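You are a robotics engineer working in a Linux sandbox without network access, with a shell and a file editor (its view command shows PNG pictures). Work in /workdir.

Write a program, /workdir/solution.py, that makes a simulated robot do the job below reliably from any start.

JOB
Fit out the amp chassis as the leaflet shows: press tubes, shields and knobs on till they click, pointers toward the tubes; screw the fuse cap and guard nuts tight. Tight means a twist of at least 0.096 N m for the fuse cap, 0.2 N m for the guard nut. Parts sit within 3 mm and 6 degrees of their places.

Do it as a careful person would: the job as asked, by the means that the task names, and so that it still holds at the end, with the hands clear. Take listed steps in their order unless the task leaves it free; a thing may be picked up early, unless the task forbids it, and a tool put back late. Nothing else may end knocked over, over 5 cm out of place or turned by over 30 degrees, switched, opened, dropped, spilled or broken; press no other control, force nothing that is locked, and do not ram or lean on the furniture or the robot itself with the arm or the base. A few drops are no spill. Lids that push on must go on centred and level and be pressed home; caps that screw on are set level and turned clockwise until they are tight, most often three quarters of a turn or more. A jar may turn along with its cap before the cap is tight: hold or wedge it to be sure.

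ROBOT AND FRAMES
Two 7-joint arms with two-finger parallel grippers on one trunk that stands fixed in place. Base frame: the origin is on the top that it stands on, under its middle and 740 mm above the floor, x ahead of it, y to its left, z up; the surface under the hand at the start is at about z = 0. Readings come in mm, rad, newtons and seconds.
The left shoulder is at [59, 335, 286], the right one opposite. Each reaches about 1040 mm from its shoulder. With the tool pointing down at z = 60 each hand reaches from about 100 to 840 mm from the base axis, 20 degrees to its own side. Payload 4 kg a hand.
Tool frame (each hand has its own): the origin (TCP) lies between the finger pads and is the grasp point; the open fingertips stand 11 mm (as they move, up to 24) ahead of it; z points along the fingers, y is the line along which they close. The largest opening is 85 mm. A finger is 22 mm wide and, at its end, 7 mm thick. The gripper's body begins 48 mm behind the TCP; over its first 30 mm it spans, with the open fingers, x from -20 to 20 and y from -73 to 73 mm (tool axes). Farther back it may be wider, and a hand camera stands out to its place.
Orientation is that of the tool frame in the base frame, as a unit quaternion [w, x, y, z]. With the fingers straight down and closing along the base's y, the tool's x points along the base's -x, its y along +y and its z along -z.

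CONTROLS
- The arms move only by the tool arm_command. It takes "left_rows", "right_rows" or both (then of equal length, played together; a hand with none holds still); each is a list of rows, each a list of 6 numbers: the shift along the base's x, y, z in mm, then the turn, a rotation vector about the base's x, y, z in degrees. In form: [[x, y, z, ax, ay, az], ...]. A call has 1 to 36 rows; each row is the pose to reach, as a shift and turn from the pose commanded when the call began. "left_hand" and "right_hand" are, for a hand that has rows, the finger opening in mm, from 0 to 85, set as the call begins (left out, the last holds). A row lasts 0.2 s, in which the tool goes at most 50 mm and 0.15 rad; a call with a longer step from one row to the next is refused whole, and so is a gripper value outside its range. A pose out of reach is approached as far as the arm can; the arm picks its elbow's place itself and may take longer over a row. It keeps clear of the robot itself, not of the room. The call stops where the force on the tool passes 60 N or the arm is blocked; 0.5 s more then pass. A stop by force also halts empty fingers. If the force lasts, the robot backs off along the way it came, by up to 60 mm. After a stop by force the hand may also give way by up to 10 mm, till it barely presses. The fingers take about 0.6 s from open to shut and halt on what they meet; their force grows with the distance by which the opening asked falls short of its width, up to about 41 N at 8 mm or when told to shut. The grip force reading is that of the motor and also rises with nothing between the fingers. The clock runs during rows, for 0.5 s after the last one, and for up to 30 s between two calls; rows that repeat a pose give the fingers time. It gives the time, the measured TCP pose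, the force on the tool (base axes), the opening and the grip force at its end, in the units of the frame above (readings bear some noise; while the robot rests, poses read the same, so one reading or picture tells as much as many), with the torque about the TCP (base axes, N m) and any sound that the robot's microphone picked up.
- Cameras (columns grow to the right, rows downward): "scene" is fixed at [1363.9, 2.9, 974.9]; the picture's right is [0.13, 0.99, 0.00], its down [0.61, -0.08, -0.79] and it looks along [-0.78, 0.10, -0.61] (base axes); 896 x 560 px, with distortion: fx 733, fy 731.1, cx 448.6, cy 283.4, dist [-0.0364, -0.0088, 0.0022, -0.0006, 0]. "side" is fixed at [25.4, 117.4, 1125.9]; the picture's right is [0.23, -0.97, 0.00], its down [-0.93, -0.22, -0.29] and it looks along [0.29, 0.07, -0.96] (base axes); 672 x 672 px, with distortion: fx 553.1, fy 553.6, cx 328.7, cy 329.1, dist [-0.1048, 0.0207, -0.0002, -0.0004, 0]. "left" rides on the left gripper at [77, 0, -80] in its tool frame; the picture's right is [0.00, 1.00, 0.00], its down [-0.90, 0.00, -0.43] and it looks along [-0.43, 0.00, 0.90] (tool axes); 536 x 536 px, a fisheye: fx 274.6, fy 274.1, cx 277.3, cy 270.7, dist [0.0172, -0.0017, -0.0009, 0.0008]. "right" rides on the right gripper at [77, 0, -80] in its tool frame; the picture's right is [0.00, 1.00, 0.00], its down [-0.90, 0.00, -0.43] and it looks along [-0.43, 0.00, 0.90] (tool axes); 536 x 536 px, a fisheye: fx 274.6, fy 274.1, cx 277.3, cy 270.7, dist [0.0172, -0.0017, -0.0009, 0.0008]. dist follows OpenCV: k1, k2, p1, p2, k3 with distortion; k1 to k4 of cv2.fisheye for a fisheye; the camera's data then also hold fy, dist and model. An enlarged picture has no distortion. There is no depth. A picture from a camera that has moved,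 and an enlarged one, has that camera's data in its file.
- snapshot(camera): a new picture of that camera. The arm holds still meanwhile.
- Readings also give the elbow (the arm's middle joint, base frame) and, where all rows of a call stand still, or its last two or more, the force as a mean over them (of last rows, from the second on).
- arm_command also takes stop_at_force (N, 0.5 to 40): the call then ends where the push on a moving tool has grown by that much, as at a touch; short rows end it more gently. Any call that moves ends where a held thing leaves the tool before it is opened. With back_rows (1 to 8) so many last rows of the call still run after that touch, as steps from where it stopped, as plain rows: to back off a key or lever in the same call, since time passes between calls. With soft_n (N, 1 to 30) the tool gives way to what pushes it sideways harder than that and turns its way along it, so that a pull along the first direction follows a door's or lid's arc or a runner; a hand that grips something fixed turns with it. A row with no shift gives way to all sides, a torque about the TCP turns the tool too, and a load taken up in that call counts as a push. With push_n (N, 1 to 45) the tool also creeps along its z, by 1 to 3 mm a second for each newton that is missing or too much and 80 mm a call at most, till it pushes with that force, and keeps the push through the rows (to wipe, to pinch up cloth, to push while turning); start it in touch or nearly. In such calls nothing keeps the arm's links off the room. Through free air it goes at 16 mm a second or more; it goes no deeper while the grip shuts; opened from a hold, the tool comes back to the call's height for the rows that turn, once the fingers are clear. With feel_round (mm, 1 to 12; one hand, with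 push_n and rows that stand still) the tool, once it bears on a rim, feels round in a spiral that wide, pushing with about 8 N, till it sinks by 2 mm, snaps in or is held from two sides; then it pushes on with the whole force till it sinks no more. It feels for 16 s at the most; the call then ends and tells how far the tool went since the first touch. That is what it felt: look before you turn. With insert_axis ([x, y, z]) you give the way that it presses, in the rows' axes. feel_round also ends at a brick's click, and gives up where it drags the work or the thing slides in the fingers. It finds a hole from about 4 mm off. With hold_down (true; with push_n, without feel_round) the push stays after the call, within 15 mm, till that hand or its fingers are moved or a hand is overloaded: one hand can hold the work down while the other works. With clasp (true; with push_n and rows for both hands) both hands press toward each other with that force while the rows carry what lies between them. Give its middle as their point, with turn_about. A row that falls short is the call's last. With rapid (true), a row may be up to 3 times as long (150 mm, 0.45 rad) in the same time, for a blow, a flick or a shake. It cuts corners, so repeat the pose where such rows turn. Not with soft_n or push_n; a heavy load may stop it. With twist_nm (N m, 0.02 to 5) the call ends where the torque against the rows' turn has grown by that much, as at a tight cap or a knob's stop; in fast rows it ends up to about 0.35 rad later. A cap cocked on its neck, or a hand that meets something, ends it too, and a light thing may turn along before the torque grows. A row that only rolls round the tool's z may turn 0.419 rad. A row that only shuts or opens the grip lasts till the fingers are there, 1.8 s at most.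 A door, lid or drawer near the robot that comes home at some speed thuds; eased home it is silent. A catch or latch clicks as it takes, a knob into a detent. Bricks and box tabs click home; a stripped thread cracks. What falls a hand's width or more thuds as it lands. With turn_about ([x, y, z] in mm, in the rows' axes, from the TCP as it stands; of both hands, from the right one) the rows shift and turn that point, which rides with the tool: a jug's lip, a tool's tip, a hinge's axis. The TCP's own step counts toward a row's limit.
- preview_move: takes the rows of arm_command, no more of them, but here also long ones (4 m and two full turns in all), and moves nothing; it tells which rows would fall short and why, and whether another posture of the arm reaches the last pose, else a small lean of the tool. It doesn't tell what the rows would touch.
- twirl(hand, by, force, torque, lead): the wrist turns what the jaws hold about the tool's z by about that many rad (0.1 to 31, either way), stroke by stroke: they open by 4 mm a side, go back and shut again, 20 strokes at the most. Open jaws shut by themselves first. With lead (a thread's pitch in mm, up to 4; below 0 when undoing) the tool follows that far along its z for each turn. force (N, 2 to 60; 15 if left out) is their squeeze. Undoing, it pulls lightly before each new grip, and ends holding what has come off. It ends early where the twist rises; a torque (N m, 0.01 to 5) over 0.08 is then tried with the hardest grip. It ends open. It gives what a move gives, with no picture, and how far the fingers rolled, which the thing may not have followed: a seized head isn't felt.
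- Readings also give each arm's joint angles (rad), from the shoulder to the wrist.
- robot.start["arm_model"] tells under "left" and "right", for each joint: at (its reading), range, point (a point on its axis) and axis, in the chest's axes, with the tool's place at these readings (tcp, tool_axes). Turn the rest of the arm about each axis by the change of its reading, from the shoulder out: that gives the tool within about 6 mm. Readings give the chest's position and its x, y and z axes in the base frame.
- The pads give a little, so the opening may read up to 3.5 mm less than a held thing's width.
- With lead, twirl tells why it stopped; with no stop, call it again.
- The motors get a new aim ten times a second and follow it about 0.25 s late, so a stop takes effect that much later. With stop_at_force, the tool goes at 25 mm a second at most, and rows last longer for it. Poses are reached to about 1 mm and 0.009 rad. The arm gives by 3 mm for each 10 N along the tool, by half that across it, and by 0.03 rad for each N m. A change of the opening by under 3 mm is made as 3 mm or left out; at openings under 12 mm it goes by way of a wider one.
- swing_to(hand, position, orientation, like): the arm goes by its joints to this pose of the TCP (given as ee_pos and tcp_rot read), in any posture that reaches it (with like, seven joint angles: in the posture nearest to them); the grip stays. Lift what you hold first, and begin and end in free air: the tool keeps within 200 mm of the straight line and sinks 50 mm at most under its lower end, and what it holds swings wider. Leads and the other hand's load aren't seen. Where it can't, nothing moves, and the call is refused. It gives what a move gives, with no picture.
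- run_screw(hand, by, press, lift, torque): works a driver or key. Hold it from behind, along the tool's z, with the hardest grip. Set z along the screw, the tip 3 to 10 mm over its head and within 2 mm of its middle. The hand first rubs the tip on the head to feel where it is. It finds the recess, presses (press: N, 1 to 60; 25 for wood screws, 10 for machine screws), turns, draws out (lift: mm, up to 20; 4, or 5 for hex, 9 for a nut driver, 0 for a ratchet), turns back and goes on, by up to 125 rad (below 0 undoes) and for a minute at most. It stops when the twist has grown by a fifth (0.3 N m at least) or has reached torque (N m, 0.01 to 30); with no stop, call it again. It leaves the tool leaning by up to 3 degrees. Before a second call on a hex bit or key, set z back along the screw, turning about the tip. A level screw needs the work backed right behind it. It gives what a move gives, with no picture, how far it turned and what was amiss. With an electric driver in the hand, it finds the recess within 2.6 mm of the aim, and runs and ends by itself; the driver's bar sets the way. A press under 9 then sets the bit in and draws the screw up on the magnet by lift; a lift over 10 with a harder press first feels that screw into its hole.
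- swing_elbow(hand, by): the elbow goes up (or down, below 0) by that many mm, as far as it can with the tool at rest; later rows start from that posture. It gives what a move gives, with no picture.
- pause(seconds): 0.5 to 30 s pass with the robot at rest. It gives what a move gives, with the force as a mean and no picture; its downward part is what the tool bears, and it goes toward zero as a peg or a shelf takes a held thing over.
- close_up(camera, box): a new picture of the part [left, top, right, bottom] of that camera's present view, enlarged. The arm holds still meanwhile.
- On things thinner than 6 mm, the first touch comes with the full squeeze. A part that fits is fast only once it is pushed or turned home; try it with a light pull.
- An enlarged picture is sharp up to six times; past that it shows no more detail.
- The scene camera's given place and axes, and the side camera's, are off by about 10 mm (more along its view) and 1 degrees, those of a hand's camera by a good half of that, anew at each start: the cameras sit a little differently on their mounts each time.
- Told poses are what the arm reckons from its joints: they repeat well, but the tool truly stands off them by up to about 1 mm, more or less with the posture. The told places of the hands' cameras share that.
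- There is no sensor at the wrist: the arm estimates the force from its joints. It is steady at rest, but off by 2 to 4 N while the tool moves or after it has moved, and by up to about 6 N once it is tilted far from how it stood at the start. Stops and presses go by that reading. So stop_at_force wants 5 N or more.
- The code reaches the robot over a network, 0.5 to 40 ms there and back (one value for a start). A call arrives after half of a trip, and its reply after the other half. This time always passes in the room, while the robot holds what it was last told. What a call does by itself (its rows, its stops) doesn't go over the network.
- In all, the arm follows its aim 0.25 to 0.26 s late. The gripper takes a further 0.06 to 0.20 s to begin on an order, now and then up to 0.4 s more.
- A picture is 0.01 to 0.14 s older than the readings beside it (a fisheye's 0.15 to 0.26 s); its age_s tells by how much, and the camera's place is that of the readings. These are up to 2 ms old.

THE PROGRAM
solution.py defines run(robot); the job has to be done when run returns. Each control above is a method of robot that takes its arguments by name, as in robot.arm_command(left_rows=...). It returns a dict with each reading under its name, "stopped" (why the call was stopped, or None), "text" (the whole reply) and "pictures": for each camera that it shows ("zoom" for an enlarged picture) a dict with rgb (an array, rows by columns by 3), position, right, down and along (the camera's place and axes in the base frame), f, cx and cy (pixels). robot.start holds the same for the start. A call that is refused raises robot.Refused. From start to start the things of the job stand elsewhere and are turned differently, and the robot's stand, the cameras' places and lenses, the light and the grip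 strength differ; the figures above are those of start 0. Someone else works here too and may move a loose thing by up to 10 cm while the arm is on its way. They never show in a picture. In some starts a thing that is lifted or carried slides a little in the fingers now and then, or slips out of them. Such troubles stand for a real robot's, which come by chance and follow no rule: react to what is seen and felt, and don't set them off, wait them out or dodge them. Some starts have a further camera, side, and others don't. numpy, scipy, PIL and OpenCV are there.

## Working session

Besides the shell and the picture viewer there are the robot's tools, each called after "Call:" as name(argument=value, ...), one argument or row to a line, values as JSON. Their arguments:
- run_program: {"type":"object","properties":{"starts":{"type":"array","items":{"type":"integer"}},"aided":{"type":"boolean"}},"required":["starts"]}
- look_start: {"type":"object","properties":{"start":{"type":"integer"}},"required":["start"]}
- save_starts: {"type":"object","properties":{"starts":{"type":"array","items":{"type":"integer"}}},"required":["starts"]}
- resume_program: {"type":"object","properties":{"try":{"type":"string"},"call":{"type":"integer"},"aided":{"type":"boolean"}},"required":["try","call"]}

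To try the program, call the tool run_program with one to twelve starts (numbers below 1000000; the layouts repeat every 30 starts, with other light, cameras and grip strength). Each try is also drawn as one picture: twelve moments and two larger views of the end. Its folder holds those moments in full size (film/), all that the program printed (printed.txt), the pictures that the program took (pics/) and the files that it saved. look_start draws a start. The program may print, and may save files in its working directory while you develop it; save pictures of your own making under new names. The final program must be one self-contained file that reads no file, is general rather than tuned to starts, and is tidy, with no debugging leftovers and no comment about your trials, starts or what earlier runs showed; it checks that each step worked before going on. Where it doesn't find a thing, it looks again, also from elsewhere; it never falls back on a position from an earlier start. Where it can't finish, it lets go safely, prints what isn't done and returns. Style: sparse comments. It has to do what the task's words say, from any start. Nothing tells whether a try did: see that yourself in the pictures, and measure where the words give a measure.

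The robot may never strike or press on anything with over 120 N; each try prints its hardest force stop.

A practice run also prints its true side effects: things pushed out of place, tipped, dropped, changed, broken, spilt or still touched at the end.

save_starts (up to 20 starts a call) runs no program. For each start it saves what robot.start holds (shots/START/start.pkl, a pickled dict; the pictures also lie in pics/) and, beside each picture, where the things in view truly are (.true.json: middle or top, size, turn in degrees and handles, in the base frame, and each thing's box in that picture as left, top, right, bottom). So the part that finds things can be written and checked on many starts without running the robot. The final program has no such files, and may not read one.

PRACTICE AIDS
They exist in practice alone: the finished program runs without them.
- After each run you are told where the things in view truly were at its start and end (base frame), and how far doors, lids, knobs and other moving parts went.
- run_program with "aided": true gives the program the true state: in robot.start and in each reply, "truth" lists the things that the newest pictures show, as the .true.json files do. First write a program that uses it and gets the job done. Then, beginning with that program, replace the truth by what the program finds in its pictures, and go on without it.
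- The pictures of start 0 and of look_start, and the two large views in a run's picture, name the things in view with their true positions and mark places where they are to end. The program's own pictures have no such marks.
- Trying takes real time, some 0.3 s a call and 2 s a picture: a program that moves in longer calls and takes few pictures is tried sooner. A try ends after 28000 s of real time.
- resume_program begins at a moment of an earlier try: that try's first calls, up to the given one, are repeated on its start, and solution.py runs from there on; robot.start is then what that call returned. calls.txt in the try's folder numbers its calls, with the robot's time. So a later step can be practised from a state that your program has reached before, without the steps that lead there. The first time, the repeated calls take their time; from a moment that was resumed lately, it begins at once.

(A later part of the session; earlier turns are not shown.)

```bash
cd /workdir; cat dev/p4_arm.py
```

```text
# ---------------------------------------------------------------- arms

class Arm:
    """One arm with its gripper and camera: readings, moves, and ways that keep clear of the things."""

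    def __init__(self, cell, name):
        self.cell, self.name = cell, name
        self.side = 1 if name == "left" else -1
        self.kin = Kinematics(cell.now["arm_model"][name], vec(*cell.now["chest position"]))
        self.lens = {k: cell.now["pictures"][name][k] for k in ("f", "cx", "cy")}
        self.mount, self.offsets, self.shift = MOUNT, [], np.zeros(3)
        self.held = self.in_hand = self.gripped = None
        self.ordered, self.misses = self.told, 0
        x, y, z = self.kin.shoulder
        self.column = Thing("column", frame((x, y, 0)), [post(0, z - 100, 50), post(z - 100, z + 45, 62)])
        Q = self.kin.postures(frame((130, 700 * self.side, 400), turn(UP, 90 * self.side) @ DOWN), (-20, 20))[0]
        self.parked = min(Q, key=lambda q: self.kin.forward(q)[0][3, 0] - 100 * q[1] + norm(q - self.q))

    def read(self, key):
        return np.array(self.cell.now[self.name + "_" + key], float)

    @property
    def told(self):
        w, *xyz = self.read("tcp_rot")
        return frame(self.read("ee_pos"), Rotation.from_quat([*xyz, w]).as_matrix())

    @property
    def bias(self):
        return self.shift + (np.mean(self.offsets, 0) if self.offsets else 0)

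    @property
    def pose(self):
        return shifted(self.told, self.bias)

    @property
    def aim(self):
        return shifted(self.ordered, self.bias)

    @property
    def q(self):
        return self.read("joint angles")

    @property
    def width(self):
        return float(self.read("width"))

    @property
    def load(self):
        return self.pose @ self.in_hand

    def balls(self):
        rows = hand_balls(round(min(self.width, 85)))
        if self.held:
            P = apply(self.in_hand, self.held.skin())
            rows = np.vstack([rows, np.column_stack([P, np.zeros(len(P))])])
        return rows[:, :3], rows[:, 3]

    def as_things(self, q):
        P, _, R = self.kin.forward(q)
        links = [Thing("link", axis_frame(a, b - a), [post(-25, norm(b - a) + 50, 52)])
                 for a, b in ((self.kin.shoulder, P[3]), (P[3], P[5]))]
        hand = [box(-53, 98, -46, 46, -170, -76), box(-20, 20, -75, 75, -110, 25), post(-360, -100, 52)]
        shoulder = [post(-self.kin.shoulder[2], -100, 58), post(-100, 45, 78)]
        return [*links, Thing("hand", frame(P[7], R), hand), Thing("shoulder", frame(self.kin.shoulder), shoulder)]

    @property
    def other(self):
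        return self.cell.arms[self.side > 0]

    def aside(self):
        return self.as_things(self.parked)

    def obstacles(self, skip=None):
        return self.cell.besides(skip) + self.other.as_things(self.other.q)

    def link_gap(self, Q, things):
        P = self.kin.forward(Q)[0]
        s = np.linspace(0, 1, 8)[:, None]
        wrist = P[..., 5:6, :] + (P[..., 7:, :] - P[..., 5:6, :]) * s[1:3]
        links = [P[..., 3:4, :] + (P[..., k:k + 1, :] - P[..., 3:4, :]) * part for k, part in ((1, s[:5]), (5, s))]
        things = [t for t in things if t is not self.column]
        return clearance(np.concatenate([*links, wrist], -2), vec(64, 60, 54, 50, 50, 64, 60, 54, 48, 45, 45, 50, 54, 48, 44), things, 40)

    def gap(self, Q, things):
        """The least gap between the arm with its load and the things, for each posture."""
        (P, _, R), (B, radii) = self.kin.forward(Q), self.balls()
        return np.minimum(clearance(B @ R.swapaxes(-1, -2) + P[..., 7:, :], radii, things), self.link_gap(Q, things))

    def posture(self, poses, things, near=None):
        """The best posture at the first pose from which the tool can go on through the others, and its cost."""
        Q, swing = self.kin.postures(poses[0])
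        if not len(Q) or not self.kin.spans(np.array(poses)).all():
            return None, np.inf
        slack, ok, follow = self.kin.slack(Q), np.ones(len(Q), bool), Q
        for T in poses[1:]:
            follow, reached = self.kin.track(follow, T)
            slack, ok = np.minimum(slack, self.kin.slack(follow)), ok & reached
        ok &= (slack > 0.1) & (Q[:, 1] > -0.5)
        if ok.any():
            ok[ok] = np.minimum(self.link_gap(Q[ok], things), self.link_gap(follow[ok], things)) > 12
        if not ok.any():
            return None, np.inf
        away = np.abs(Q - (self.q if near is None else near))
        cost = 0.6 * swing + (0.25 if near is None else 0.5) * away.max(1) + 0.08 * away.sum(1) + 3 * np.maximum(0, 0.4 - slack)
        best = np.where(ok, cost, np.inf).argmin()
        return self.kin.track(Q[best], poses[0])[0], cost[best]

    def route(self, goal):
        """Postures, joined by straight lines in the joints, that lead to the goal, or None; trees grow from both ends."""
        things, ends, rng = self.obstacles(), np.array([self.q, goal]), self.cell.rng
        tight = self.gap(ends, things)

        def advance(a, b):
            Q = np.linspace(a, b, int(np.abs(b - a).sum() / 0.05) + 2)
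            need = np.minimum((tight - 2 + 25 * np.abs(Q[:, None] - ends).sum(2)).min(1), 20)
            for k in range(1, len(Q), 24):
                blocked = self.gap(Q[k:k + 24], things) < need[k:k + 24]
                if blocked.any():
                    return Q[max(k + blocked.argmax() - 4, 0)]
            return b

        def moved(q, shift):
            P, _, R = self.kin.forward(q)
            for s in (0.33, 0.67, 1):
                q = self.kin.track(q, frame(P[7] + shift * s, R))[0]
            return q

        trees = [[[q]] for q in ends]
        for k in range(600):
            own, other = trees[k % 2], trees[1 - k % 2]
            if k < 9:
                aim = moved(own[0][0], UP * (0, 60, 130, 220, 300)[(k + 1) // 2])
            elif k % 3 == 0:
                aim = moved(own[rng.integers(len(own))][-1], rng.normal((0, 0, 80), 80))
            else:
                aim = ends[0] + rng.random(7) * (ends[1] - ends[0]) + rng.normal(size=7) * min(k / 100, 1.5)
            aim = np.clip(aim, np.maximum(self.kin.low + 0.1, (-9, -0.6, -9, 0.5, -9, -9, -9)), self.kin.high - 0.1)
            way = min(own, key=lambda way: norm(way[-1] - aim))
            own.append(way := [*way, advance(way[-1], aim)])
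            back = min(other, key=lambda back: norm(back[-1] - way[-1]))
            other.append(back := [*back, advance(back[-1], way[-1])])
            if back[-1] is way[-1]:
                way, short = (way + back[-2::-1])[::-1 if k % 2 else 1], [0]
                while (i := short[-1]) < len(way) - 1:
                    short.append(next(j for j in range(len(way) - 1, i, -1) if j == i + 1 or advance(way[i], way[j]) is way[j]))
                return [way[i] for i in short[1:]]
        return None

    def reach(self, goal):
        """Go to a posture by a free way, found anew whenever the arm strays from it; whether the arm got there."""
        P, _, R = self.kin.forward(goal)
        for _ in range(4):
            if not (way := self.route(goal)):
                break
            all(self.swing(q) for q in way)
            now, _, turned = self.kin.forward(self.q)
            if (norm(now - P)[[3, 7]] < (90, 12)).all() and norm(rotvec(R.T @ turned)) < 0.1:
                return True
        return False

    def travel(self, goal):
        if goal is None or not self.reach(goal):
            raise Trouble(f"the {self.name} arm does not get there")

    def swing(self, goal):
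        """Go straight by the joints, in as few calls as the robot takes; whether they end at the goal."""
        start, reply = self.q, None
        if np.abs(goal - start).max() < 0.01:
            return True
        P, _, R = self.kin.forward(np.linspace(start, goal, 13))
        path, end = P[:, 7], frame(P[-1, 7] - self.bias, R[-1])
        if norm(path - np.linspace(path[0], path[-1], 13)).max() < 160 and path[:, 2].min() > path[::12, 2].min() - 35:
            *xyz, w = Rotation.from_matrix(R[-1]).as_quat()
            with contextlib.suppress(Trouble):
                reply = self.cell.call("swing_to", hand=self.name, position=end[:3, 3].tolist(), orientation=[w, *xyz], like=goal.tolist())
        if reply:
            self.moved(reply, end)
        elif np.abs(goal - start).max() > 0.15:
            return self.swing((start + goal) / 2) and self.swing(goal)
        else:
            self.line(shifted(end, self.bias))
        return np.abs(goal - self.q).max() < 0.3 and norm(self.pose[:3, 3] - path[-1]) < 12

    def moved(self, reply, end):
        """Note the pose that the arm is now told to hold, and see that its load is still there."""
        off = norm(end[:3, 3] - self.told[:3, 3]) - 3 - norm(self.read("force"))
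        self.ordered = self.told if reply["stopped"] or off > 0 else end
        if self.held and (self.width < self.gripped - 3 or "left the tool" in reply["text"]):
            self.cell.lost, self.held = Thing(self.held.kind, self.load), None
            raise Trouble(f"the {self.cell.lost.kind} slipped out of the fingers")

    def through(self, poses, width=None, **options):
        """Move the tool through poses, one to a row; with a width, the fingers go there first. Whether it was stopped."""
        now = self.aim
        rows = [np.r_[T[:3, 3] - now[:3, 3], np.degrees(rotvec(T[:3, :3] @ now[:3, :3].T))].tolist() for T in poses]
        if width is not None:
            rows, options[self.name + "_hand"] = [[0] * 6] * 3 * bool(rows) + (rows or [[0] * 6]), float(np.clip(width, 0, 85))
        reply = self.cell.call("arm_command", **{self.name + "_rows": rows}, **options)
        self.moved(reply, self.told if "push_n" in options else shifted([now, *poses][-1], -self.bias))
        return bool(reply["stopped"])

    def line(self, T, step=40, **options):
        now = self.aim
        n = min(int(max(norm(T[:3, 3] - now[:3, 3]) / step, norm(rotvec(T[:3, :3] @ now[:3, :3].T)) / 0.14)) + 1, 33)
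        return self.through([blend(now, T, (k + 1) / n) for k in range(n)], **options)

    def grip(self, width):
        if abs(width - self.width) > 2:
            self.through([], width)

    def sink(self, tool):
        """Go down toward a pose till the tool or its load touches something; how far above the pose it stays."""
        for _ in range(2):
            if self.pose[2, 3] - tool[2, 3] < 1 or not self.line(tool, step=2, stop_at_force=6):
                break
        return self.pose[2, 3] - tool[2, 3]

    def press(self, most):
        """Push straight down, harder and harder, till a click is heard; then ease off."""
        top, start = self.pose[2, 3], self.read("force")[2]
        for _ in range(int(most / 2.5)):
            if self.cell.clicked or self.read("force")[2] - start > most or self.pose[2, 3] < top - 7:
                break
            self.line(lifted(self.aim, -2.2), step=1.2)
        self.line(lifted(self.aim, self.pose[2, 3] - self.aim[2, 3]), step=5)

    def picture(self, target, half=135):
        """An enlarged picture round a point, half a box wide in the camera's pixels."""
        X = apply(inv(self.pose @ self.mount), target)
        middle = vec(self.lens["cx"], self.lens["cy"]) + self.lens["f"] * np.arctan2(norm(X[:2]), X[2]) * unit(X[:2])
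        u, v = np.clip(middle, half + 50, 486 - half).astype(int).tolist()
        shot = self.cell.call("close_up", camera=self.name, box=[u - half, v - half, u + half, v + half])["pictures"]["zoom"]
        axes = Rotation.from_matrix(np.column_stack([shot["right"], shot["down"], shot["along"]])).as_matrix()
        tool = frame(shot["position"], axes) @ inv(MOUNT)
        self.offsets = self.offsets[-30:] + [tool[:3, 3] - self.told[:3, 3]]
        return View(shot["rgb"], shot["f"], vec(shot["cx"], shot["cy"]), shifted(tool, self.shift), self.mount, X[2], self.width)

    def look(self, targets, distance, earlier=(), half=135):
        """Pictures of the points, each from a side unlike the ones before."""
        self.cell.make_way(self)
        views, things, (B, radii) = [], self.obstacles(), self.balls()
        choices = np.array(list(itertools.product(range(0, 360, 24), (-14, 2, 18), (0, 50, 120))), float)
        R = spin(2, np.radians(choices[:, 0])) @ spin(1, np.radians(choices[:, 1])) @ DOWN
        sight = R @ MOUNT[:3, :3] @ vec(0, np.sin(AIM), np.cos(AIM))
        for target in np.array(targets, float):
            eyes = target - sight * (distance + choices[:, 2:])
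            places = eyes - R @ MOUNT[:3, 3]
            others = [t for t in things if t.distance(target[None]) > 4]
            hidden = clearance(target - sight[:, None] * np.arange(20, 200, 12)[:, None], 0, others) < 5
            cost = choices[:, 2] / 70 + 4 * hidden + angle(R[:, :, 0], self.pose[:3, 0]) / 200
            for view in [*earlier, *views]:
                cost += 3 * np.exp(-(angle(eyes - target, view.eye - target) / 24) ** 2)
                cost += 0.4 * np.exp(-(angle(R[:, :, 0], view.tool[:3, 0]) / 40) ** 2)
            options = []
            for k in np.argsort(cost):
                if clearance((B @ R[k].T + places[k])[None], radii, things)[0] > 22:
                    q, effort = self.posture([frame(places[k], R[k])], things)
                    options += [(cost[k] + effort, q)] * (q is not None)
                if len(options) == 8:
                    break
            if any(self.reach(q) for _, q in sorted(options, key=lambda option: option[0])[:3]):
                views.append(self.picture(target, half))
        return views
```

```bash
cd /workdir; cat dev/p6_plan.py
```

```text
# ---------------------------------------------------------------- plans

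# In the leaflet's order: places on the chassis, then heights of the part's foot: when it is home, where it rests before
# it is pressed or screwed, where it may catch on a ledge, and from where it is lowered; last, the tool's greatest slant.
Seat = collections.namedtuple("Seat", "places home rest ledge over slant")
SEATS = {"power tube": Seat(OCTALS[1::-1], 55.5, 56.5, 66, 84, 62), "rectifier": Seat(OCTALS[2:], 55.5, 56.5, 66, 84, 62),
         "guard": Seat(OCTALS[1:2], 54.5, 54.5, 68, 175, 0), "guard nut": Seat(STUDS, 56.5, 62.5, 74, 90, 45),
         "preamp tube": Seat(COLLARS, 55.5, 56.5, 66, 88, 62), "shield": Seat(COLLARS, 55, 56, 70, 130, 62),
         "fuse": Seat([HOLDER], 63, 63, 72, 90, 62), "fuse cap": Seat([HOLDER], 68.5, 71.5, 77.5, 100, 52),
         "knob": Seat(SHAFTS, 58.5, 59.5, 69, 86, 30)}
THREADED, CLICKING, TIGHT = ("guard nut", "fuse cap"), ("power tube", "rectifier", "preamp tube", "shield", "knob"), 0.17

# Where the pads may close: lowest and highest point along the axis, width, cost, and turns about the axis.
BANDS = {"power tube": [(39, 80, 29.5, 0, [0]), (14, 36, 32.6, 1, [0])],
         "rectifier": [(52, 78, 37.6, 0, [0]), (14, 37, 32.6, 1, [0])],
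         "preamp tube": [(9, 47, 21, 0, [0])], "shield": [(16, 60, 31.5, 0, [0]), (1, 18, 32, 2, [0])], 
         "guard nut": [(7, 13, 25, 0, [0]), (2, 9, 25, 2, [0])],
         "fuse cap": [(4, 23, 24.4, 0, [0])], "fuse": [(18, 32, 6, 0, [0])], "guard": [(99, 115, 46, 0, [90])],
         "knob": [(14, 21, 11.2, 0, [0, 180]), (2, 12, 23, 1, [0, 25, -25, 180, 155, 205]), (6, 21, 32, 3, [90, 270])]}

PLAY, SHAKY = 8, 10

# A hold is a part's pose in the tool frame.
Hold = collections.namedtuple("Hold", "pose width slant cost")
Grasp = collections.namedtuple("Grasp", "cost hold tool opening")
Plan = collections.namedtuple("Plan", "cost arm part grasp onward")


class Goal:
    """The poses of a part that will do, and how far it is lowered to them."""

    def __init__(self, poses, rise=30, slant=180, screwed=False):
        self.poses, self.rise, self.slant, self.screwed, self.ways = poses, rise, slant, screwed, {}

    def rolled(self, T, degrees):
        """The pose turned clockwise about the upright through the goal."""
        middle = self.poses[0, :3, 3]
        return frame(middle, turn(UP, -degrees)) @ frame(-middle) @ T


def backed(T, by):
    return T @ frame((0, 0, -by))


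def lifted(T, by):
    return frame((0, 0, by)) @ T


def tilt(T):
    return angle(T[..., :3, 2], -UP)


def spins(step):
    return np.array([flat_frame(0, 0, yaw) for yaw in range(0, 360, step)])


def symmetries(kind):
    return spins({"knob": 360, "guard": 180, "guard nut": 6}.get(kind, 15))


def hand_gap(poses, width, things):
    """The least gap between the gripper and the things, for each tool pose."""
    balls = hand_balls(round(min(width, 85)))
    return clearance(balls[:, :3] @ poses[..., :3, :3].swapaxes(-1, -2) + poses[..., None, :3, 3], balls[:, 3], things, 8)


@functools.cache
def holds(kind):
    """Ways to hold a part: by its sides, with the tool at a slant to its axis, or by its ends."""
    out, part = [], Thing(kind, np.eye(4))
    slants = [0] + [s * k for k in (15, 30, 38, 45, 52, 60, 75, 90, 110, 135, 150, 165) for s in (-1, 1)] * (kind != "guard")
    for low, high, width, extra, turns in BANDS[kind]:
        heights, end = np.linspace(low, high, 30), tip(width)
        levels = np.linspace(low + 4, high - 4, int((high - low) / 14) + 2 - (high - low < 11))
        for slant, depth, level, yaw in itertools.product(slants, (3.5, 7, 13), levels, turns):
            R = turn((0, 1, 0), slant) @ DOWN @ turn(UP, yaw)
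            # A squat part that is upside down is taken with the low corner of the pads.
            aside = 6 * np.sign(slant) * (kind in SMALL and abs(slant) > 140)
            T = frame(vec(aside, 0, end - depth) - R @ (3 * (kind == "knob" and yaw % 180 == 90), 0, level), R)
            x, _, z = apply(T, heights[:, None] * UP).T
            touch = heights[(np.abs(x) < 10) & (z < end - 1.5) & (z > end - 36)]
            if len(touch) and np.ptp(touch) > min(11, 0.55 * (high - low)):
                short = 1 - min(1, np.ptp(touch) / min(24, high - low))
                uneven = abs(touch.mean() - part.high[2] * 0.6) / 40 + min(abs(slant), 30) / (15 if kind in SMALL else 60)
                out.append(Hold(T, width, abs(slant), extra + 2 * short + uneven))
    for side, level in itertools.product((-1, 1), (29, 26, 22)) if kind == "fuse" else ():
        R = turn((0, 1, 0), 60 * side) @ DOWN
        out.append(Hold(frame(vec(-11 * side, 0, tip(6)) - R @ (1.9 * side, 0, level), R), 6, 60, 9 - level / 8))
    if part.high[2] < 70:
        for depth, aside, yaw in itertools.product((4, 8, 14), (0, -4, 4, -8, 8), range(0, 360, 45) if kind == "knob" else (0, 7.5)):
            R = turn((1, 0, 0), 90) @ turn(UP, yaw)
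            T = frame(vec(aside, 0, tip(part.high[2]) - depth) - R @ part.middle, R)
            out.append(Hold(T, part.high[2], 180, 2.5 + abs(aside) / 6 + 3 / depth + SHAKY * (kind == "preamp tube")))
    return [hold for hold in out if hand_gap(inv(hold.pose)[None], hold.width + 1, [part])[0] > -1.2]


def grasps(part, things, shaky=False):
    """Tool poses that hold the part and keep clear of the things, the best first."""
    pose = part.pose if part.kind in ("knob", "guard") else axis_frame(part.pose[:3, 3], part.axis)
    turned, out = pose @ symmetries(part.kind), []
    for width, group in itertools.groupby((h for h in holds(part.kind) if shaky or h.cost < SHAKY), lambda hold: hold.width):
        group = list(group)
        T = turned @ np.array([inv(hold.pose) for hold in group])[:, None]
        which, _ = keep = np.nonzero((tilt(T) < 57) & (np.abs(T[..., 2, 1]) < 0.55) & (backed(T, -tip(width))[..., 2, 3] > 1))
        T = T[keep]
        shut = hand_gap(T, width, things)
        which, T, shut = which[shut > 1], T[shut > 1], shut[shut > 1]
        for margin, extra in ((14, 0), (6, 0.8)):
            gap = np.minimum(shut, hand_gap(T, width + margin, things))
            cost = extra + 0.5 * np.maximum(0, 4 - gap) + 2 * np.abs(T[:, 2, 1]) + tilt(T) / 80
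            out += [Grasp(c + group[k].cost, group[k], t, width + margin) for c, k, t, g in zip(cost, which, T, gap) if g > 1]
            which, T, shut = which[gap < 3], T[gap < 3], shut[gap < 3]
    return sorted(out, key=lambda grasp: grasp.cost)


def picking(arm, grasp, things, onward=None):
    """The posture from which the arm makes the grasp, best near the one that it goes on to, and its cost."""
    T = grasp.tool
    q, cost = arm.posture([backed(T, 60), T, lifted(T, 70)], things, onward)
    for move, width in ((backed, grasp.opening), (lifted, grasp.hold.width)):
        if q is None or hand_gap(np.array([move(T, by) for by in (6, 15, 30, 45, 60)]), width, things).min() < 0.8:
            return None, np.inf
    return q, cost


def placing(arm, hold, goal, things, least=1.5):
    """The cost, tool pose and first posture with which the arm best lowers a held part to the goal and lets go."""
    T = goal.poses @ inv(hold.pose)
    cost = tilt(T) / 80 + angle(goal.poses[:, :3, 2], goal.poses[0, :3, 2]) / 10
    room = np.where((tilt(T) < 68) & arm.kin.spans(T), 8.0, -9)
    moves = [(lifted, goal.rise * k / 4, 0) for k in range(5)] + [(backed, by, PLAY) for by in (0, 12, 25, 60)]
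    for move, by, wider in moves + [(goal.rolled, by, PLAY) for by in (20, -20)] * goal.screwed:
        if (ok := room > least).any():
            room[ok] = np.minimum(room[ok], hand_gap(move(T[ok], by), hold.width + wider, things))
    cost, options = cost + 0.3 * (8 - room), []
    for k in [k for k in np.argsort(cost) if room[k] > least][:24]:
        after = [goal.rolled(T[k], by) for by in (25, 0, -25)] if goal.screwed else [backed(T[k], 60)]
        q, effort = arm.posture([lifted(T[k], goal.rise), T[k], *after], things)
        options.append((cost[k] + effort, T[k], q))
    return min(options, key=lambda option: option[0], default=(np.inf, None, None))


def best_plan(arms, part, options, goal, things, enough=12):
    """The arm and the grasp that best take the part to the goal, or None."""
    plans, tries = [], collections.Counter()
    for grasp, arm in itertools.product(options, arms):
        hold, key = grasp.hold, (arm, id(grasp.hold))
        if hold.slant > goal.slant or tries[key] > 24 or goal.ways.get(key, [0])[0] == np.inf or not arm.kin.spans(grasp.tool):
            continue
        if tilt(goal.poses @ inv(hold.pose)).min() > 68:
            continue
        tries[key] += 1
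        around = things + arm.other.aside
        if picking(arm, grasp, around)[1] < np.inf:
            cost, _, onward = goal.ways[key] = goal.ways.get(key) or placing(arm, hold, goal, around)
            if cost < np.inf:
                cost += picking(arm, grasp, around, onward)[1]
                plans.append(Plan(grasp.cost + 0.6 * cost + 0.8 * arm.misses, arm, part, grasp, onward))
        if len(plans) == enough or tries.total() > (120 if plans else 800):
            break
    return min(plans, key=lambda plan: plan.cost, default=None)


def free_spots(near, radius, arms, things):
    """Flat and open places on the table or the felt: some near a point, then some within easy reach of both arms."""
    x, y = next(t for t in things if t.kind == "chassis").pose[:2, 3]
    P = np.array(list(itertools.product(np.arange(130, x + 260, 20), np.arange(y - 480, y + 481, 20), (0, 8))))
    probe = np.vstack([ring(radius * s, 12) for s in (0.3, 0.65, 1)])
    for height, wanted in ((3, 1), (-1.5, -1)):
        gap = np.min([t.distance(P[:, None] + probe + height * UP, 5) for t in things], 0)
        P = P[(wanted * gap > 1).all(1)]
    room = np.min([t.distance(P + 110 * UP, 120) for t in things], 0)
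    strain = np.array([np.maximum(0, np.abs(norm(P - arm.kin.shoulder * (1, 1, 0)) - 440) - 130) / 40 for arm in arms])
    spots = []
    for cost, count in ((norm(P - near) / 150 + strain.min(0), 3), (norm(P - near) / 400 + 2 * strain.max(0), 6)):
        for p in P[np.argsort(cost - room / 20)]:
            spots += [p] * (len(spots) < count and all(norm(p - other) > 90 for other in spots))
    return spots


def rests(part, arms, things):
    """Goals for putting a part down: standing if it can stand, else lying, best with its top toward a shoulder."""
    length, radius = part.high[2], part.high[1]
    spots = free_spots(part.middle, max(length / 2, radius) + 22, arms, things)
    # A squat part rights itself when it is let go at a lean.
    leans = [frame((0, 0, up), turn(axis, lean)) for lean, up in ((20, 4.5), (35, 14)) for axis in ring(1, 8)] * (part.kind in SMALL)
    if part.kind in STANDING:
        yield from (Goal(np.vstack([frame(p) @ spins(15) @ lean for lean in (np.eye(4), *leans)])) for p in spots)
    for aside, (x, y, z) in itertools.product((0, 50, -50, 100, -100), spots * (part.kind != "guard")):
        heading = np.degrees(np.arctan2(335 * np.sign(y) - y, 59 - x)) + aside
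        yield Goal(flat_frame(x, y, heading, z) @ frame((-length / 2, 0, radius + 3), turn((0, 1, 0), 90)) @ spins(15))


def as_it_is(part, arms, things):
    """Goals for putting a part down the way up that it is."""
    lowest = apply(part.pose, part.skin())[:, 2].min()
    spots = free_spots(part.middle, max(part.high[2] / 2, part.high[1]) + 22, arms, things)
    return (Goal(frame(p) @ spins(15) @ shifted(part.pose, -vec(*part.middle[:2], lowest))) for p in spots)


def pushes(part, way, length):
    """First tool poses and strokes with which shut fingers move the part: from behind, or rolling it by its top."""
    skin, across = apply(part.pose, part.skin()), np.cross(UP, way)
    rear = skin[skin @ way < (skin @ way).min() + 4].mean(0)
    rear += way * ((skin - rear) @ way).min()
    leans = (0, 14, -14, 28, -28)
    for lean, pitch, aside, yaw in itertools.product(leans, leans, (0, 5, -5, 10, -10), (0, 90, 180, 270)):
        room = 17 if yaw % 180 else 14
        point = vec(*rear[:2], max(rear[2] - 5, 3) + np.hypot(lean, pitch) / 5) - room * way + aside * across
        T = tool_frame(point, turn(way, lean) @ turn(across, pitch) @ -UP, turn(UP, yaw) @ way)
        yield abs(aside) / 4 + np.hypot(lean, pitch) / 24, backed(T, tip(0)), way * (length + room - 11), False
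    if length < 20 and abs(part.axis[2]) < 0.2 and abs(part.axis @ way) < 0.3:
        for lean, facing in itertools.product(leans, (1, -1)):
            T = tool_frame(part.middle + UP * (part.high[1] + 2.5 + abs(lean) / 8) - 8 * way, turn(way, lean) @ -UP, facing * across)
            yield 1.5 + abs(lean) / 24, backed(T, tip(0)), 2 * length * way, True


def best_push(arms, part, things, yielding, before):
    """An arm, its first posture, and a push that takes the part to where it can be grasped; longer after pushes before."""
    skin, firm = apply(part.pose, part.skin()), [t for t in things if t not in yielding]
    if clearance(np.array([[part.middle, part.pose[:3, 3]]]), 0, firm)[0] < -2.5:
        return None
    wall = min((t for t in firm if t.kind != "table"), key=lambda t: t.distance(skin).min())
    lines = [part.axis, np.cross(part.axis, UP)] if part.axis[2] < 0.5 else []
    lines += [w for w in wall.pose[:3, :2].T if all(4 < angle(w, line) < 176 for line in lines)]
    for length, line, sense in itertools.product(np.roll((15, 30, 50, 75, 105, 140), -before), lines, (1, -1)):
        way, steps = sense * unit(line * (1, 1, 0)), np.linspace(0, 1, length // 8 + 2)
        swept = skin + length * steps[:, None, None] * way
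        hit = [t for t in things if t.distance(swept).min() < min(t.distance(skin).min(), 0) - 2]
        if any(t in firm for t in hit):
            continue
        costs, starts, strokes, rolls = map(np.array, zip(*pushes(part, way, length)))
        room = np.full(len(starts), 4.0)
        for by, s, near in [(by, 0, [part, *things]) for by in (0, 10, 25, 45)] + [(0, s, firm) for s in steps]:
            T = backed(starts, by)
            T[:, :3, 3] += s * strokes
            room[room > 1] = np.minimum(room[room > 1], hand_gap(T[room > 1], 0, near))
        order = [k for k in np.argsort(costs - room) if room[k] > 1][:40]
        staying = [t for t in things if t not in hit]
        after = grasps(Thing(part.kind, shifted(part.pose, length * way)), staying)[:60] if order else []
        if sum(picking(arm, grasp, staying + arm.other.aside)[1] < np.inf for grasp in after for arm in arms) < 4:
            continue
        for k, arm in itertools.product(order, arms):
            end = shifted(starts[k], strokes[k])
            q = arm.posture([backed(starts[k], 60), starts[k], end, backed(end, 60)], things + arm.other.aside)[0]
            if q is not None:
                return arm, q, starts[k], strokes[k], rolls[k]
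    return None
```

```bash
cd /workdir; cat dev/p7_job.py
```

```text
# ---------------------------------------------------------------- the cell

FIXTURES = ("tube tray", "parts tray", "cable tray", "bin", "leaflet")
SURE, PATIENCE = 0.3, 1500


class Cell:
    """The robot's readings and what is known of the things round it."""

    def __init__(self, robot):
        self.robot, self.now, self.clicked = robot, dict(robot.start), False
        self.fixed = {kind: Thing(kind, np.eye(4)) for kind in ("table", "room", "trunk", "unseen")}
        self.loose, self.done, self.rng = [], [], np.random.default_rng(0)
        self.lost, self.busy, self.failures, self.pushes = None, None, 0, 0
        self.arms = [Arm(self, name) for name in HANDS]

    def call(self, name, **arguments):
        try:
            reply = getattr(self.robot, name)(**arguments)
        except self.robot.Refused as refusal:
            raise Trouble(f"{name} was refused: {refusal}") from None
        self.now.update(reply)
        self.clicked |= bool(re.search("heard:.*(snap|click)", reply["text"]))
        return reply

    @property
    def chassis(self):
        return self.fixed["chassis"]

    def seated(self, kind, place):
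        return Thing(kind, self.chassis.pose @ frame((*place, SEATS[kind].home)))

    @property
    def things(self):
        return [*self.fixed.values(), *self.loose, *(arm.column for arm in self.arms), *(self.seated(*step) for step in self.done)]

    def besides(self, part):
        return [thing for thing in self.things if thing is not part]

    def make_way(self, arm):
        self.busy = arm
        for other in self.arms:
            if other is not arm and norm(other.q - other.parked) > 0.15:
                other.travel(other.parked)

    def arm_near(self, point):
        return self.arms[int(point[1] < 0)]

    def survey(self):
        """Find the chassis, set both cameras true by it, and find everything else."""
        arms, views = sorted(self.arms, key=lambda arm: abs(arm.pose[1, 3])), []
        for _ in range(3):
            views += arms[0].look([(290, y, 50) for y in (-110, 0, 110)], 370, views, 180)
            chassis = find_flat("chassis", views)
            if chassis and fit(chassis, views, FLAT, reaches=(25, 18, 12, 8, 5), arm=arms[0]).sureness > 0.3:
                break
        else:
            raise Trouble("the chassis is not to be seen")
        self.fixed["chassis"], views = chassis, []
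        for arm in arms:
            self.calibrate(arm, arm is arms[0])
            views += self.sweep(arm)
        for kind in FIXTURES:
            if not (fixture := find_flat(kind, views)):
                views += [view for arm in arms for view in self.sweep(arm, views)]
            if fixture := fixture or find_flat(kind, views):
                self.fixed[kind] = fit(fixture, views, FLAT, reaches=(20, 12, 8, 5, 4))
        del self.fixed["unseen"]
        self.take_in(views)

    def calibrate(self, arm, first):
        targets = apply(self.chassis.pose, [(0, 90, 60), (-40, 0, 60), (20, 90, 60), (-50, -70, 60)] * 2)
        seen = Thing("chassis", self.chassis.pose)
        fit(seen, arm.look(targets, 250), vec(9, 9, 9, 1e-5, 1e-5, 1), reaches=(22, 16, 12, 8, 5, 4, 3, 3), arm=arm)
        if first:
            self.chassis.pose = lifted(seen.pose, -seen.pose[2, 3])
        arm.shift += self.chassis.pose[:3, 3] - seen.pose[:3, 3]

    def sweep(self, arm, earlier=(), distance=380):
        x, y = self.chassis.pose[:2, 3]
        places = [(-150, 60), (20, 20), (150, 150), (160, 330), (120, 480), (0, 500), (-160, 470), (0, 330), (-170, 250), (0, 230)]
        return arm.look([(max(x + a, 130), y + arm.side * b, 10) for a, b in places], distance, earlier, 180)

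    def take_in(self, views, near=UP, radius=70):
        """Add what the views show to the loose parts, and forget what was known near a point."""
        seated, fixed, fresh = [self.seated(*step) for step in self.done], list(self.fixed.values()), []
        for part in sorted((p for kind in PARTS for p in find_parts(kind, views, fixed)), key=lambda part: -part.sureness):
            if clearance(part.middle[None, None], 0, fixed)[0] > -2 and not any(same_place(part, t) for t in seated + fresh):
                fresh.append(part)
        kept = [part for part in self.loose if norm(part.middle - near) > radius]
        self.loose = kept + [part for part in fresh if not any(same_place(part, t) for t in kept)]

    def inspect(self, point, distance=200, radius=70):
        """Look at a point from three sides, and after failures from more."""
        views = self.arm_near(point).look([point] * (3 + min(self.failures, 2)), distance)
        self.take_in(views, point, radius * (len(views) > 1))
        return views

    def left(self, kind):
        return PARTS[kind] - sum(step[0] == kind for step in self.done)

    def likely(self, kind):
        """The loose parts of a kind, no more of them than there can be."""
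        return sorted((part for part in self.loose if part.kind == kind), key=lambda part: -part.sureness)[:self.left(kind)]

    def seek(self, kind, near, wanted=1, sweeps=4):
        """Look about, first near a point, till so many loose parts of the kind are known."""
        arms, views = sorted(self.arms, key=lambda arm: arm is not self.arm_near(near)), []
        if len(self.likely(kind)) < wanted:
            self.inspect(near, 300)
        for distance, arm in list(itertools.product((380, 270), arms))[:sweeps]:
            if len(self.likely(kind)) < wanted:
                views += self.sweep(arm, views, distance)
                self.take_in(views[-20:], near, 0)
        return self.likely(kind)

    def find(self, kind):
        """A loose part of the kind, seen from close by; the uppermost comes first."""
        where = self.chassis.middle
        for _ in range(4):
            if not (parts := self.seek(kind, where)):
                break
            guess = max(parts, key=lambda part: part.middle[2] + 30 * self.failures * self.rng.random())
            if part := self.closer(guess):
                return part
            where = guess.middle
        raise Trouble(f"no {kind} is to be found")

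    def closer(self, part):
        self.inspect(part.middle, 300 if part.kind == "guard" else 200)
        least = SURE - 0.04 * min(self.failures, 3)
        seen = [p for p in self.loose if p.kind == part.kind and p.sureness > least and norm(p.middle - part.middle) < 50]
        return min(seen, key=lambda p: norm(p.middle - part.middle), default=None)

    def check_seat(self, home):
        """Look whether the chassis has moved, and what lies about a seat."""
        seen = fit(Thing("chassis", self.chassis.pose), self.inspect(home.middle, 250, 0), FLAT, reaches=(12, 8, 5, 4, 3))
        if seen.sureness > 0.4 and norm(apply(seen.pose @ inv(self.chassis.pose), home.middle) - home.middle) > 2:
            self.chassis.pose = seen.pose

    def in_seat(self, home):
        """The loose part, if any, that is in a seat or in the way to it."""
        skin = apply(home.pose, home.skin())
        gaps = {part: part.distance(skin).min() for kind in PARTS for part in self.likely(kind) if part.middle[2] > DECK}
        return min((part for part in gaps if gaps[part] < 15), key=gaps.get, default=None)

    def grasps(self, part, shaky=False):
        """After failures the order is shuffled, so that another grasp gets its turn."""
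        options = grasps(part, self.besides(part), shaky or self.failures > 1)
        luck = {id(grasp.hold): self.rng.normal(0, 0.5 * min(self.failures, 3)) for grasp in options}
        return sorted((grasp._replace(cost=grasp.cost + luck[id(grasp.hold)]) for grasp in options), key=lambda grasp: grasp.cost)


def same_place(a, b):
    if a.kind == b.kind == "guard":
        return True
    return min(a.distance(b.middle[None])[0], b.distance(a.middle[None])[0]) < 2


# ---------------------------------------------------------------- handling

def pick(cell, plan):
    arm, part, grasp, hold = plan.arm, plan.part, plan.grasp, plan.grasp.hold
    cell.make_way(arm)
    arm.grip(grasp.opening)
    arm.travel(picking(arm, grasp, arm.obstacles(part), plan.onward)[0])
    view = arm.picture(part.middle, {"guard": 180, **dict.fromkeys(SMALL, 80)}.get(part.kind, 130)).suited(part.kind)
    seen = fit(Thing(part.kind, part.pose), [view], vec(0.3, 0.3, 0.01, 1e-4, 1e-4, 0.005), reaches=(5, 4, 3))
    if seen.sureness < 0.15 and not cell.failures:
        raise Trouble(f"the {part.kind} is not where it was")
    tool = seen.pose @ inv(part.pose) @ grasp.tool if seen.sureness > SURE and norm(seen.middle - part.middle) < 6 else grasp.tool
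    arm.line(backed(tool, 45))
    for _ in range(2):
        if not arm.line(tool, step=3, stop_at_force=7):
            break
    if reached := norm(arm.pose[:3, 3] - tool[:3, 3]) < 2.5:
        arm.grip(hold.width - 10)
    if not reached or not max(-5, -hold.width / 2) < arm.width - hold.width < 3.5:
        let_go(arm, grasp.opening)
        raise Trouble(f"the fingers missed the {part.kind}")
    cell.loose.remove(part)
    off, arm.held, arm.gripped = inv(arm.pose) @ tool, part, arm.width
    arm.in_hand = frame(off[:3, 3] * (1, 0, 1), turn(rotvec(off[:3, :3]) * (0, 1, 0))) @ hold.pose
    if arm.line(lifted(arm.aim, 70), step=5, stop_at_force=40 if part.kind == "knob" else 25):
        let_go(arm, grasp.opening)
        raise Trouble(f"the {part.kind} does not come up")


def let_go(arm, opening=None):
    if arm.held:
        arm.held.pose = arm.load
        arm.cell.loose.append(arm.held)
    arm.held = None
    arm.grip(opening or arm.width + PLAY + 1)
    arm.line(backed(arm.aim, 60), step=10)


def bring(arm, goal):
    """Carry the held part to above the goal; the tool's pose at the goal."""
    _, tool, q = placing(arm, Hold(arm.in_hand, arm.gripped, 0, 0), goal, arm.obstacles(), 0.3)
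    arm.travel(q)
    return tool


def put_down(arm, goal):
    tool = bring(arm, goal)
    arm.sink(lifted(tool, -hand_gap(tool[None], arm.width + PLAY, arm.cell.things)[0]))
    let_go(arm)


def push(cell, part, yielding=()):
    """Shove the part to where it can be grasped; whether there was a way."""
    if not (found := best_push(cell.arms, part, cell.besides(part), yielding, cell.pushes)):
        return False
    arm, q, start, stroke, rolls = found
    cell.pushes += 1
    cell.make_way(arm)
    arm.grip(0)
    arm.travel(q)
    arm.line(backed(start, 45))
    stopped = arm.line(lifted(start, -6 * rolls), step=3, stop_at_force=6)
    if rolls:
        arm.line(shifted(arm.aim, stroke), step=3, push_n=5)
    elif not stopped:
        arm.line(shifted(start, stroke), step=4, stop_at_force=15)
    went = (arm.pose[:3, 3] - start[:3, 3]) * (1, 1, 0)
    part.pose = shifted(part.pose, went / (1 + rolls))
    arm.line(backed(shifted(arm.aim, -2 * (not rolls) * unit(stroke)), 60), step=10)
    if norm(went) < norm(stroke) / 2:
        raise Trouble(f"the {part.kind} does not give way")
    return True


def relocate(cell, part, goal=None, shaky=False):
    """Put the part somewhere else, best so that it can go on from there to the goal; whether there was a way."""
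    things, options, ways = cell.besides(part), cell.grasps(part, shaky), []
    for rest in itertools.chain(rests(part, cell.arms, things), as_it_is(part, cell.arms, things)) if options else ():
        if plan := best_plan(cell.arms, part, options, rest, things, 6):
            ways.append((plan, rest))
            if goal is None or leads_on(cell, Thing(part.kind, rest.poses[0]), goal, things):
                del ways[:-1]
                break
    if ways:
        plan, rest = ways[0]
        pick(cell, plan)
        put_down(plan.arm, rest)
    return bool(ways)


def make_room(cell, part, goal=None):
    """Move a part that cannot be taken as it lies, or else one of its neighbours."""
    if relocate(cell, part, goal) or push(cell, part) or relocate(cell, part, goal, True):
        return
    skin = apply(part.pose, part.skin())
    for other in sorted((t for t in cell.loose if t is not part), key=lambda t: t.distance(skin).min())[:3]:
        if other.distance(skin).min() < 70 and (other := cell.closer(other)) and (relocate(cell, other) or push(cell, other)):
            return
    if not (part := cell.closer(part)) or not push(cell, part, cell.loose):
        raise Trouble("there is no way to take the next part")


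def leads_on(cell, part, goal, things):
    if part.axis[2] < 0.5 and goal.slant < 45:
        goal = next(rests(part, cell.arms, things))
    return best_plan(cell.arms, part, grasps(part, things), goal, things, 1)


def recover(cell):
    """After trouble, put down what a hand holds, and look for what has slipped out."""
    for arm in cell.arms:
        if part := arm.held:
            arm.line(lifted(arm.aim, 30), step=10, stop_at_force=15)
            part.pose, hold = arm.load, Hold(arm.in_hand, arm.gripped, 0, 0)
            goals = itertools.chain(rests(part, cell.arms, cell.things), as_it_is(part, cell.arms, cell.things))
            if not (goal := next((goal for goal in goals if placing(arm, hold, goal, arm.obstacles())[0] < np.inf), None)):
                raise Trouble(f"there is no place to put the {part.kind} down")
            put_down(arm, goal)
    if part := cell.lost:
        cell.lost = None
        cell.seek(part.kind, part.middle * (1, 1, 0) + 40 * UP, cell.left(part.kind), 1)


# ---------------------------------------------------------------- fitting

def insert(cell, arm, kind, goal):
    """Lower the held part into its seat; where it catches on the rim, feel round for the hole."""
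    seat = SEATS[kind]
    rest = lifted(bring(arm, goal), seat.rest - seat.home)
    cell.clicked, caught = False, (seat.ledge - seat.rest) / 2
    depth = 6 if kind == "guard nut" else 3
    if (high := arm.sink(lifted(rest, -depth)) - depth) > caught:
        arm.through([arm.aim] * 3, push_n=10, feel_round=4, insert_axis=[0, 0, -1])
        high = arm.sink(lifted(arm.aim, rest[2, 3] - depth - arm.aim[2, 3])) - depth
    # A nut that is upside down goes too deep.
    if flipped := kind == "guard nut" and high < -2.5:
        arm.in_hand = arm.in_hand @ frame((0, 0, 17), DOWN)
    if flipped or high > caught:
        arm.line(lifted(rest, goal.rise), step=5, stop_at_force=15)
        raise Trouble(f"the {kind} does not go into its seat")


def come_over(cell, part, goal, level, width):
    """Bring the better hand to above a part in its seat; the arm, and the tool's pose with the fingertips at a level on the part."""
    things, plans = cell.besides(part), []
    for arm, slant in itertools.product(cell.arms, (0, 9, -9)):
        hold = Hold(frame((0, 0, tip(width)), turn((0, 1, 0), slant)) @ frame((0, 0, level), DOWN), width, 0, 0)
        cost, tool, q = placing(arm, hold, goal, things + arm.other.aside, 0.5)
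        plans.append((cost + abs(slant) / 3 + arm.misses + norm(arm.pose[:3, 3] - part.middle) / 300, arm, tool, q))
    _, arm, tool, q = min(plans, key=lambda plan: plan[0])
    cell.make_way(arm)
    arm.grip(width and width + PLAY + 1)
    arm.travel(q)
    return arm, tool


def press_on_top(cell, part, home):
    arm, tool = come_over(cell, part, Goal(home.pose @ spins(15), 25), home.high[2] + 2, 0)
    arm.sink(lifted(tool, -4))
    arm.press(46)
    arm.line(backed(arm.aim, 60))
    if not cell.clicked:
        raise Trouble(f"the {part.kind} does not click")


def screw(cell, part, home, fresh):
    """Run the part down stroke by stroke, the last ones slowly, till the pads keep slipping on it against a full twist."""
    seat, width = SEATS[part.kind], BANDS[part.kind][0][2]
    goal, opening, thread = Goal(home.pose @ spins(6), 35, screwed=True), width + PLAY + 1, 360 * (seat.rest - seat.home)
    arm, tool = come_over(cell, part, goal, 6.5, width)
    things, ends = arm.obstacles(part), []
    for way in (-5, 5):
        end, q = 3 * way, arm.kin.track(arm.q, tool)[0]
        while abs(end) < 75:
            q, reached = arm.kin.track(q, pose := goal.rolled(tool, end + way))
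            if not (reached and arm.kin.spans(pose)) or arm.kin.slack(q) < 0.1 or hand_gap(pose[None], opening, things)[0] < 0.5:
                break
            end += way
        ends.append(end)

    def roll(start, end, step, jaws):
        arm.through([goal.rolled(tool, by) for by in np.linspace(start, end, int(abs(end - start) / step) + 2)[1:]], jaws)
        return arm.read("ft_torque")[2]

    (back, forth), at, turned, tight = ends, 0, 0, []
    try:
        free = not arm.line(tool, step=4, stop_at_force=9)
        while free and turned < thread + 1080 and sum(tight[-4:]) < 3:
            roll(at, back, 8, opening)
            slow = turned + forth - back > fresh * (thread - 120)
            at = min(forth, back + 60) if slow else forth
            twist = roll(back, at, 2 if slow else 8, 0)
            turned, free = turned + at - back, abs(arm.width - width) < 4
            if slow:
                arm.grip(opening)
                tight.append(free and twist - arm.read("ft_torque")[2] > TIGHT)
    finally:
        let_go(arm, opening)
    if sum(tight[-4:]) < 3:
        raise Trouble(f"the {part.kind} does not get tight")


def sits(part, home):
    off = inv(home.pose) @ part.pose
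    turned = part.kind == "knob" and abs(yaw_of(off)) > 5
    return norm(off[:2, 3]) < 3 and angle(off[:3, 2], UP) < 9 and -4 < off[2, 3] < 10 and not turned


def check_pointer(cell, part, home):
    """A knob clicks on whichever way it points."""
    views = [view.suited("knob") for view in cell.arm_near(home.middle).look([home.middle] * 3, 200)]
    guesses = [Thing("knob", T) for T in home.pose @ spins(30) if len(views) > 1]
    seen = max((fit(guess, views, vec(1, 1, 1, 0.01, 0.01, 1)) for guess in guesses), key=lambda guess: guess.sureness, default=None)
    if seen and seen.sureness > SURE and not sits(seen, home):
        part.pose = seen.pose
        raise Trouble("the knob points the wrong way")


def install(cell, kind, place):
    """One attempt at a step: it ends with the step done, with a part moved to a better place, or in trouble."""
    if cell.failures:
        cell.check_seat(cell.seated(kind, place))
    seat, home = SEATS[kind], cell.seated(kind, place)
    goal, part = Goal(home.pose @ symmetries(kind), seat.over - seat.home, seat.slant), cell.in_seat(home)
    cell.clicked = False
    if fresh := not (part and part.kind == kind and kind in THREADED + CLICKING and sits(part, home) and cell.failures % 2):
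        part = part and cell.closer(part) or cell.find(kind)
        if part.kind != kind:
            return make_room(cell, part)
        if cell.failures % 4 == 3 and push(cell, part):
            raise Trouble(f"the {kind} had to be moved")
        if not (plan := best_plan(cell.arms, part, cell.grasps(part), goal, cell.besides(part))):
            return make_room(cell, part, goal)
        pick(cell, plan)
        insert(cell, plan.arm, kind, goal)
        if kind in CLICKING:
            plan.arm.press(28)
        let_go(plan.arm)
    if kind in THREADED:
        screw(cell, part, home, fresh)
    if kind in CLICKING and not cell.clicked:
        press_on_top(cell, part, home)
    if kind == "knob":
        check_pointer(cell, part, home)
    cell.loose.remove(part)
    cell.done.append((kind, place))


def carry_out(cell, step):
    """Attempt a step till it is done, within a limit of time."""
    start, cell.failures, cell.pushes = cell.now["t"], 0, 0
    for arm in cell.arms:
        arm.misses = 0
    for _ in range(14):
        if step in cell.done or cell.now["t"] > start + PATIENCE:
            break
        try:
            recover(cell)
            install(cell, *step)
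        except Trouble as trouble:
            print(trouble)
            cell.failures += 1
            cell.busy.misses += 1
    return step in cell.done


def run(robot):
    cell = Cell(robot)
    steps = [(kind, place) for kind, seat in SEATS.items() for place in seat.places]
    try:
        cell.survey()
        all(carry_out(cell, step) for step in steps)
        recover(cell)
        cell.make_way(None)
    except Trouble as trouble:
        print(trouble)
    missing = [kind for kind, place in steps if (kind, place) not in cell.done]
    print("Not done: " + ", ".join(missing) if missing else "All parts are fitted.")
```

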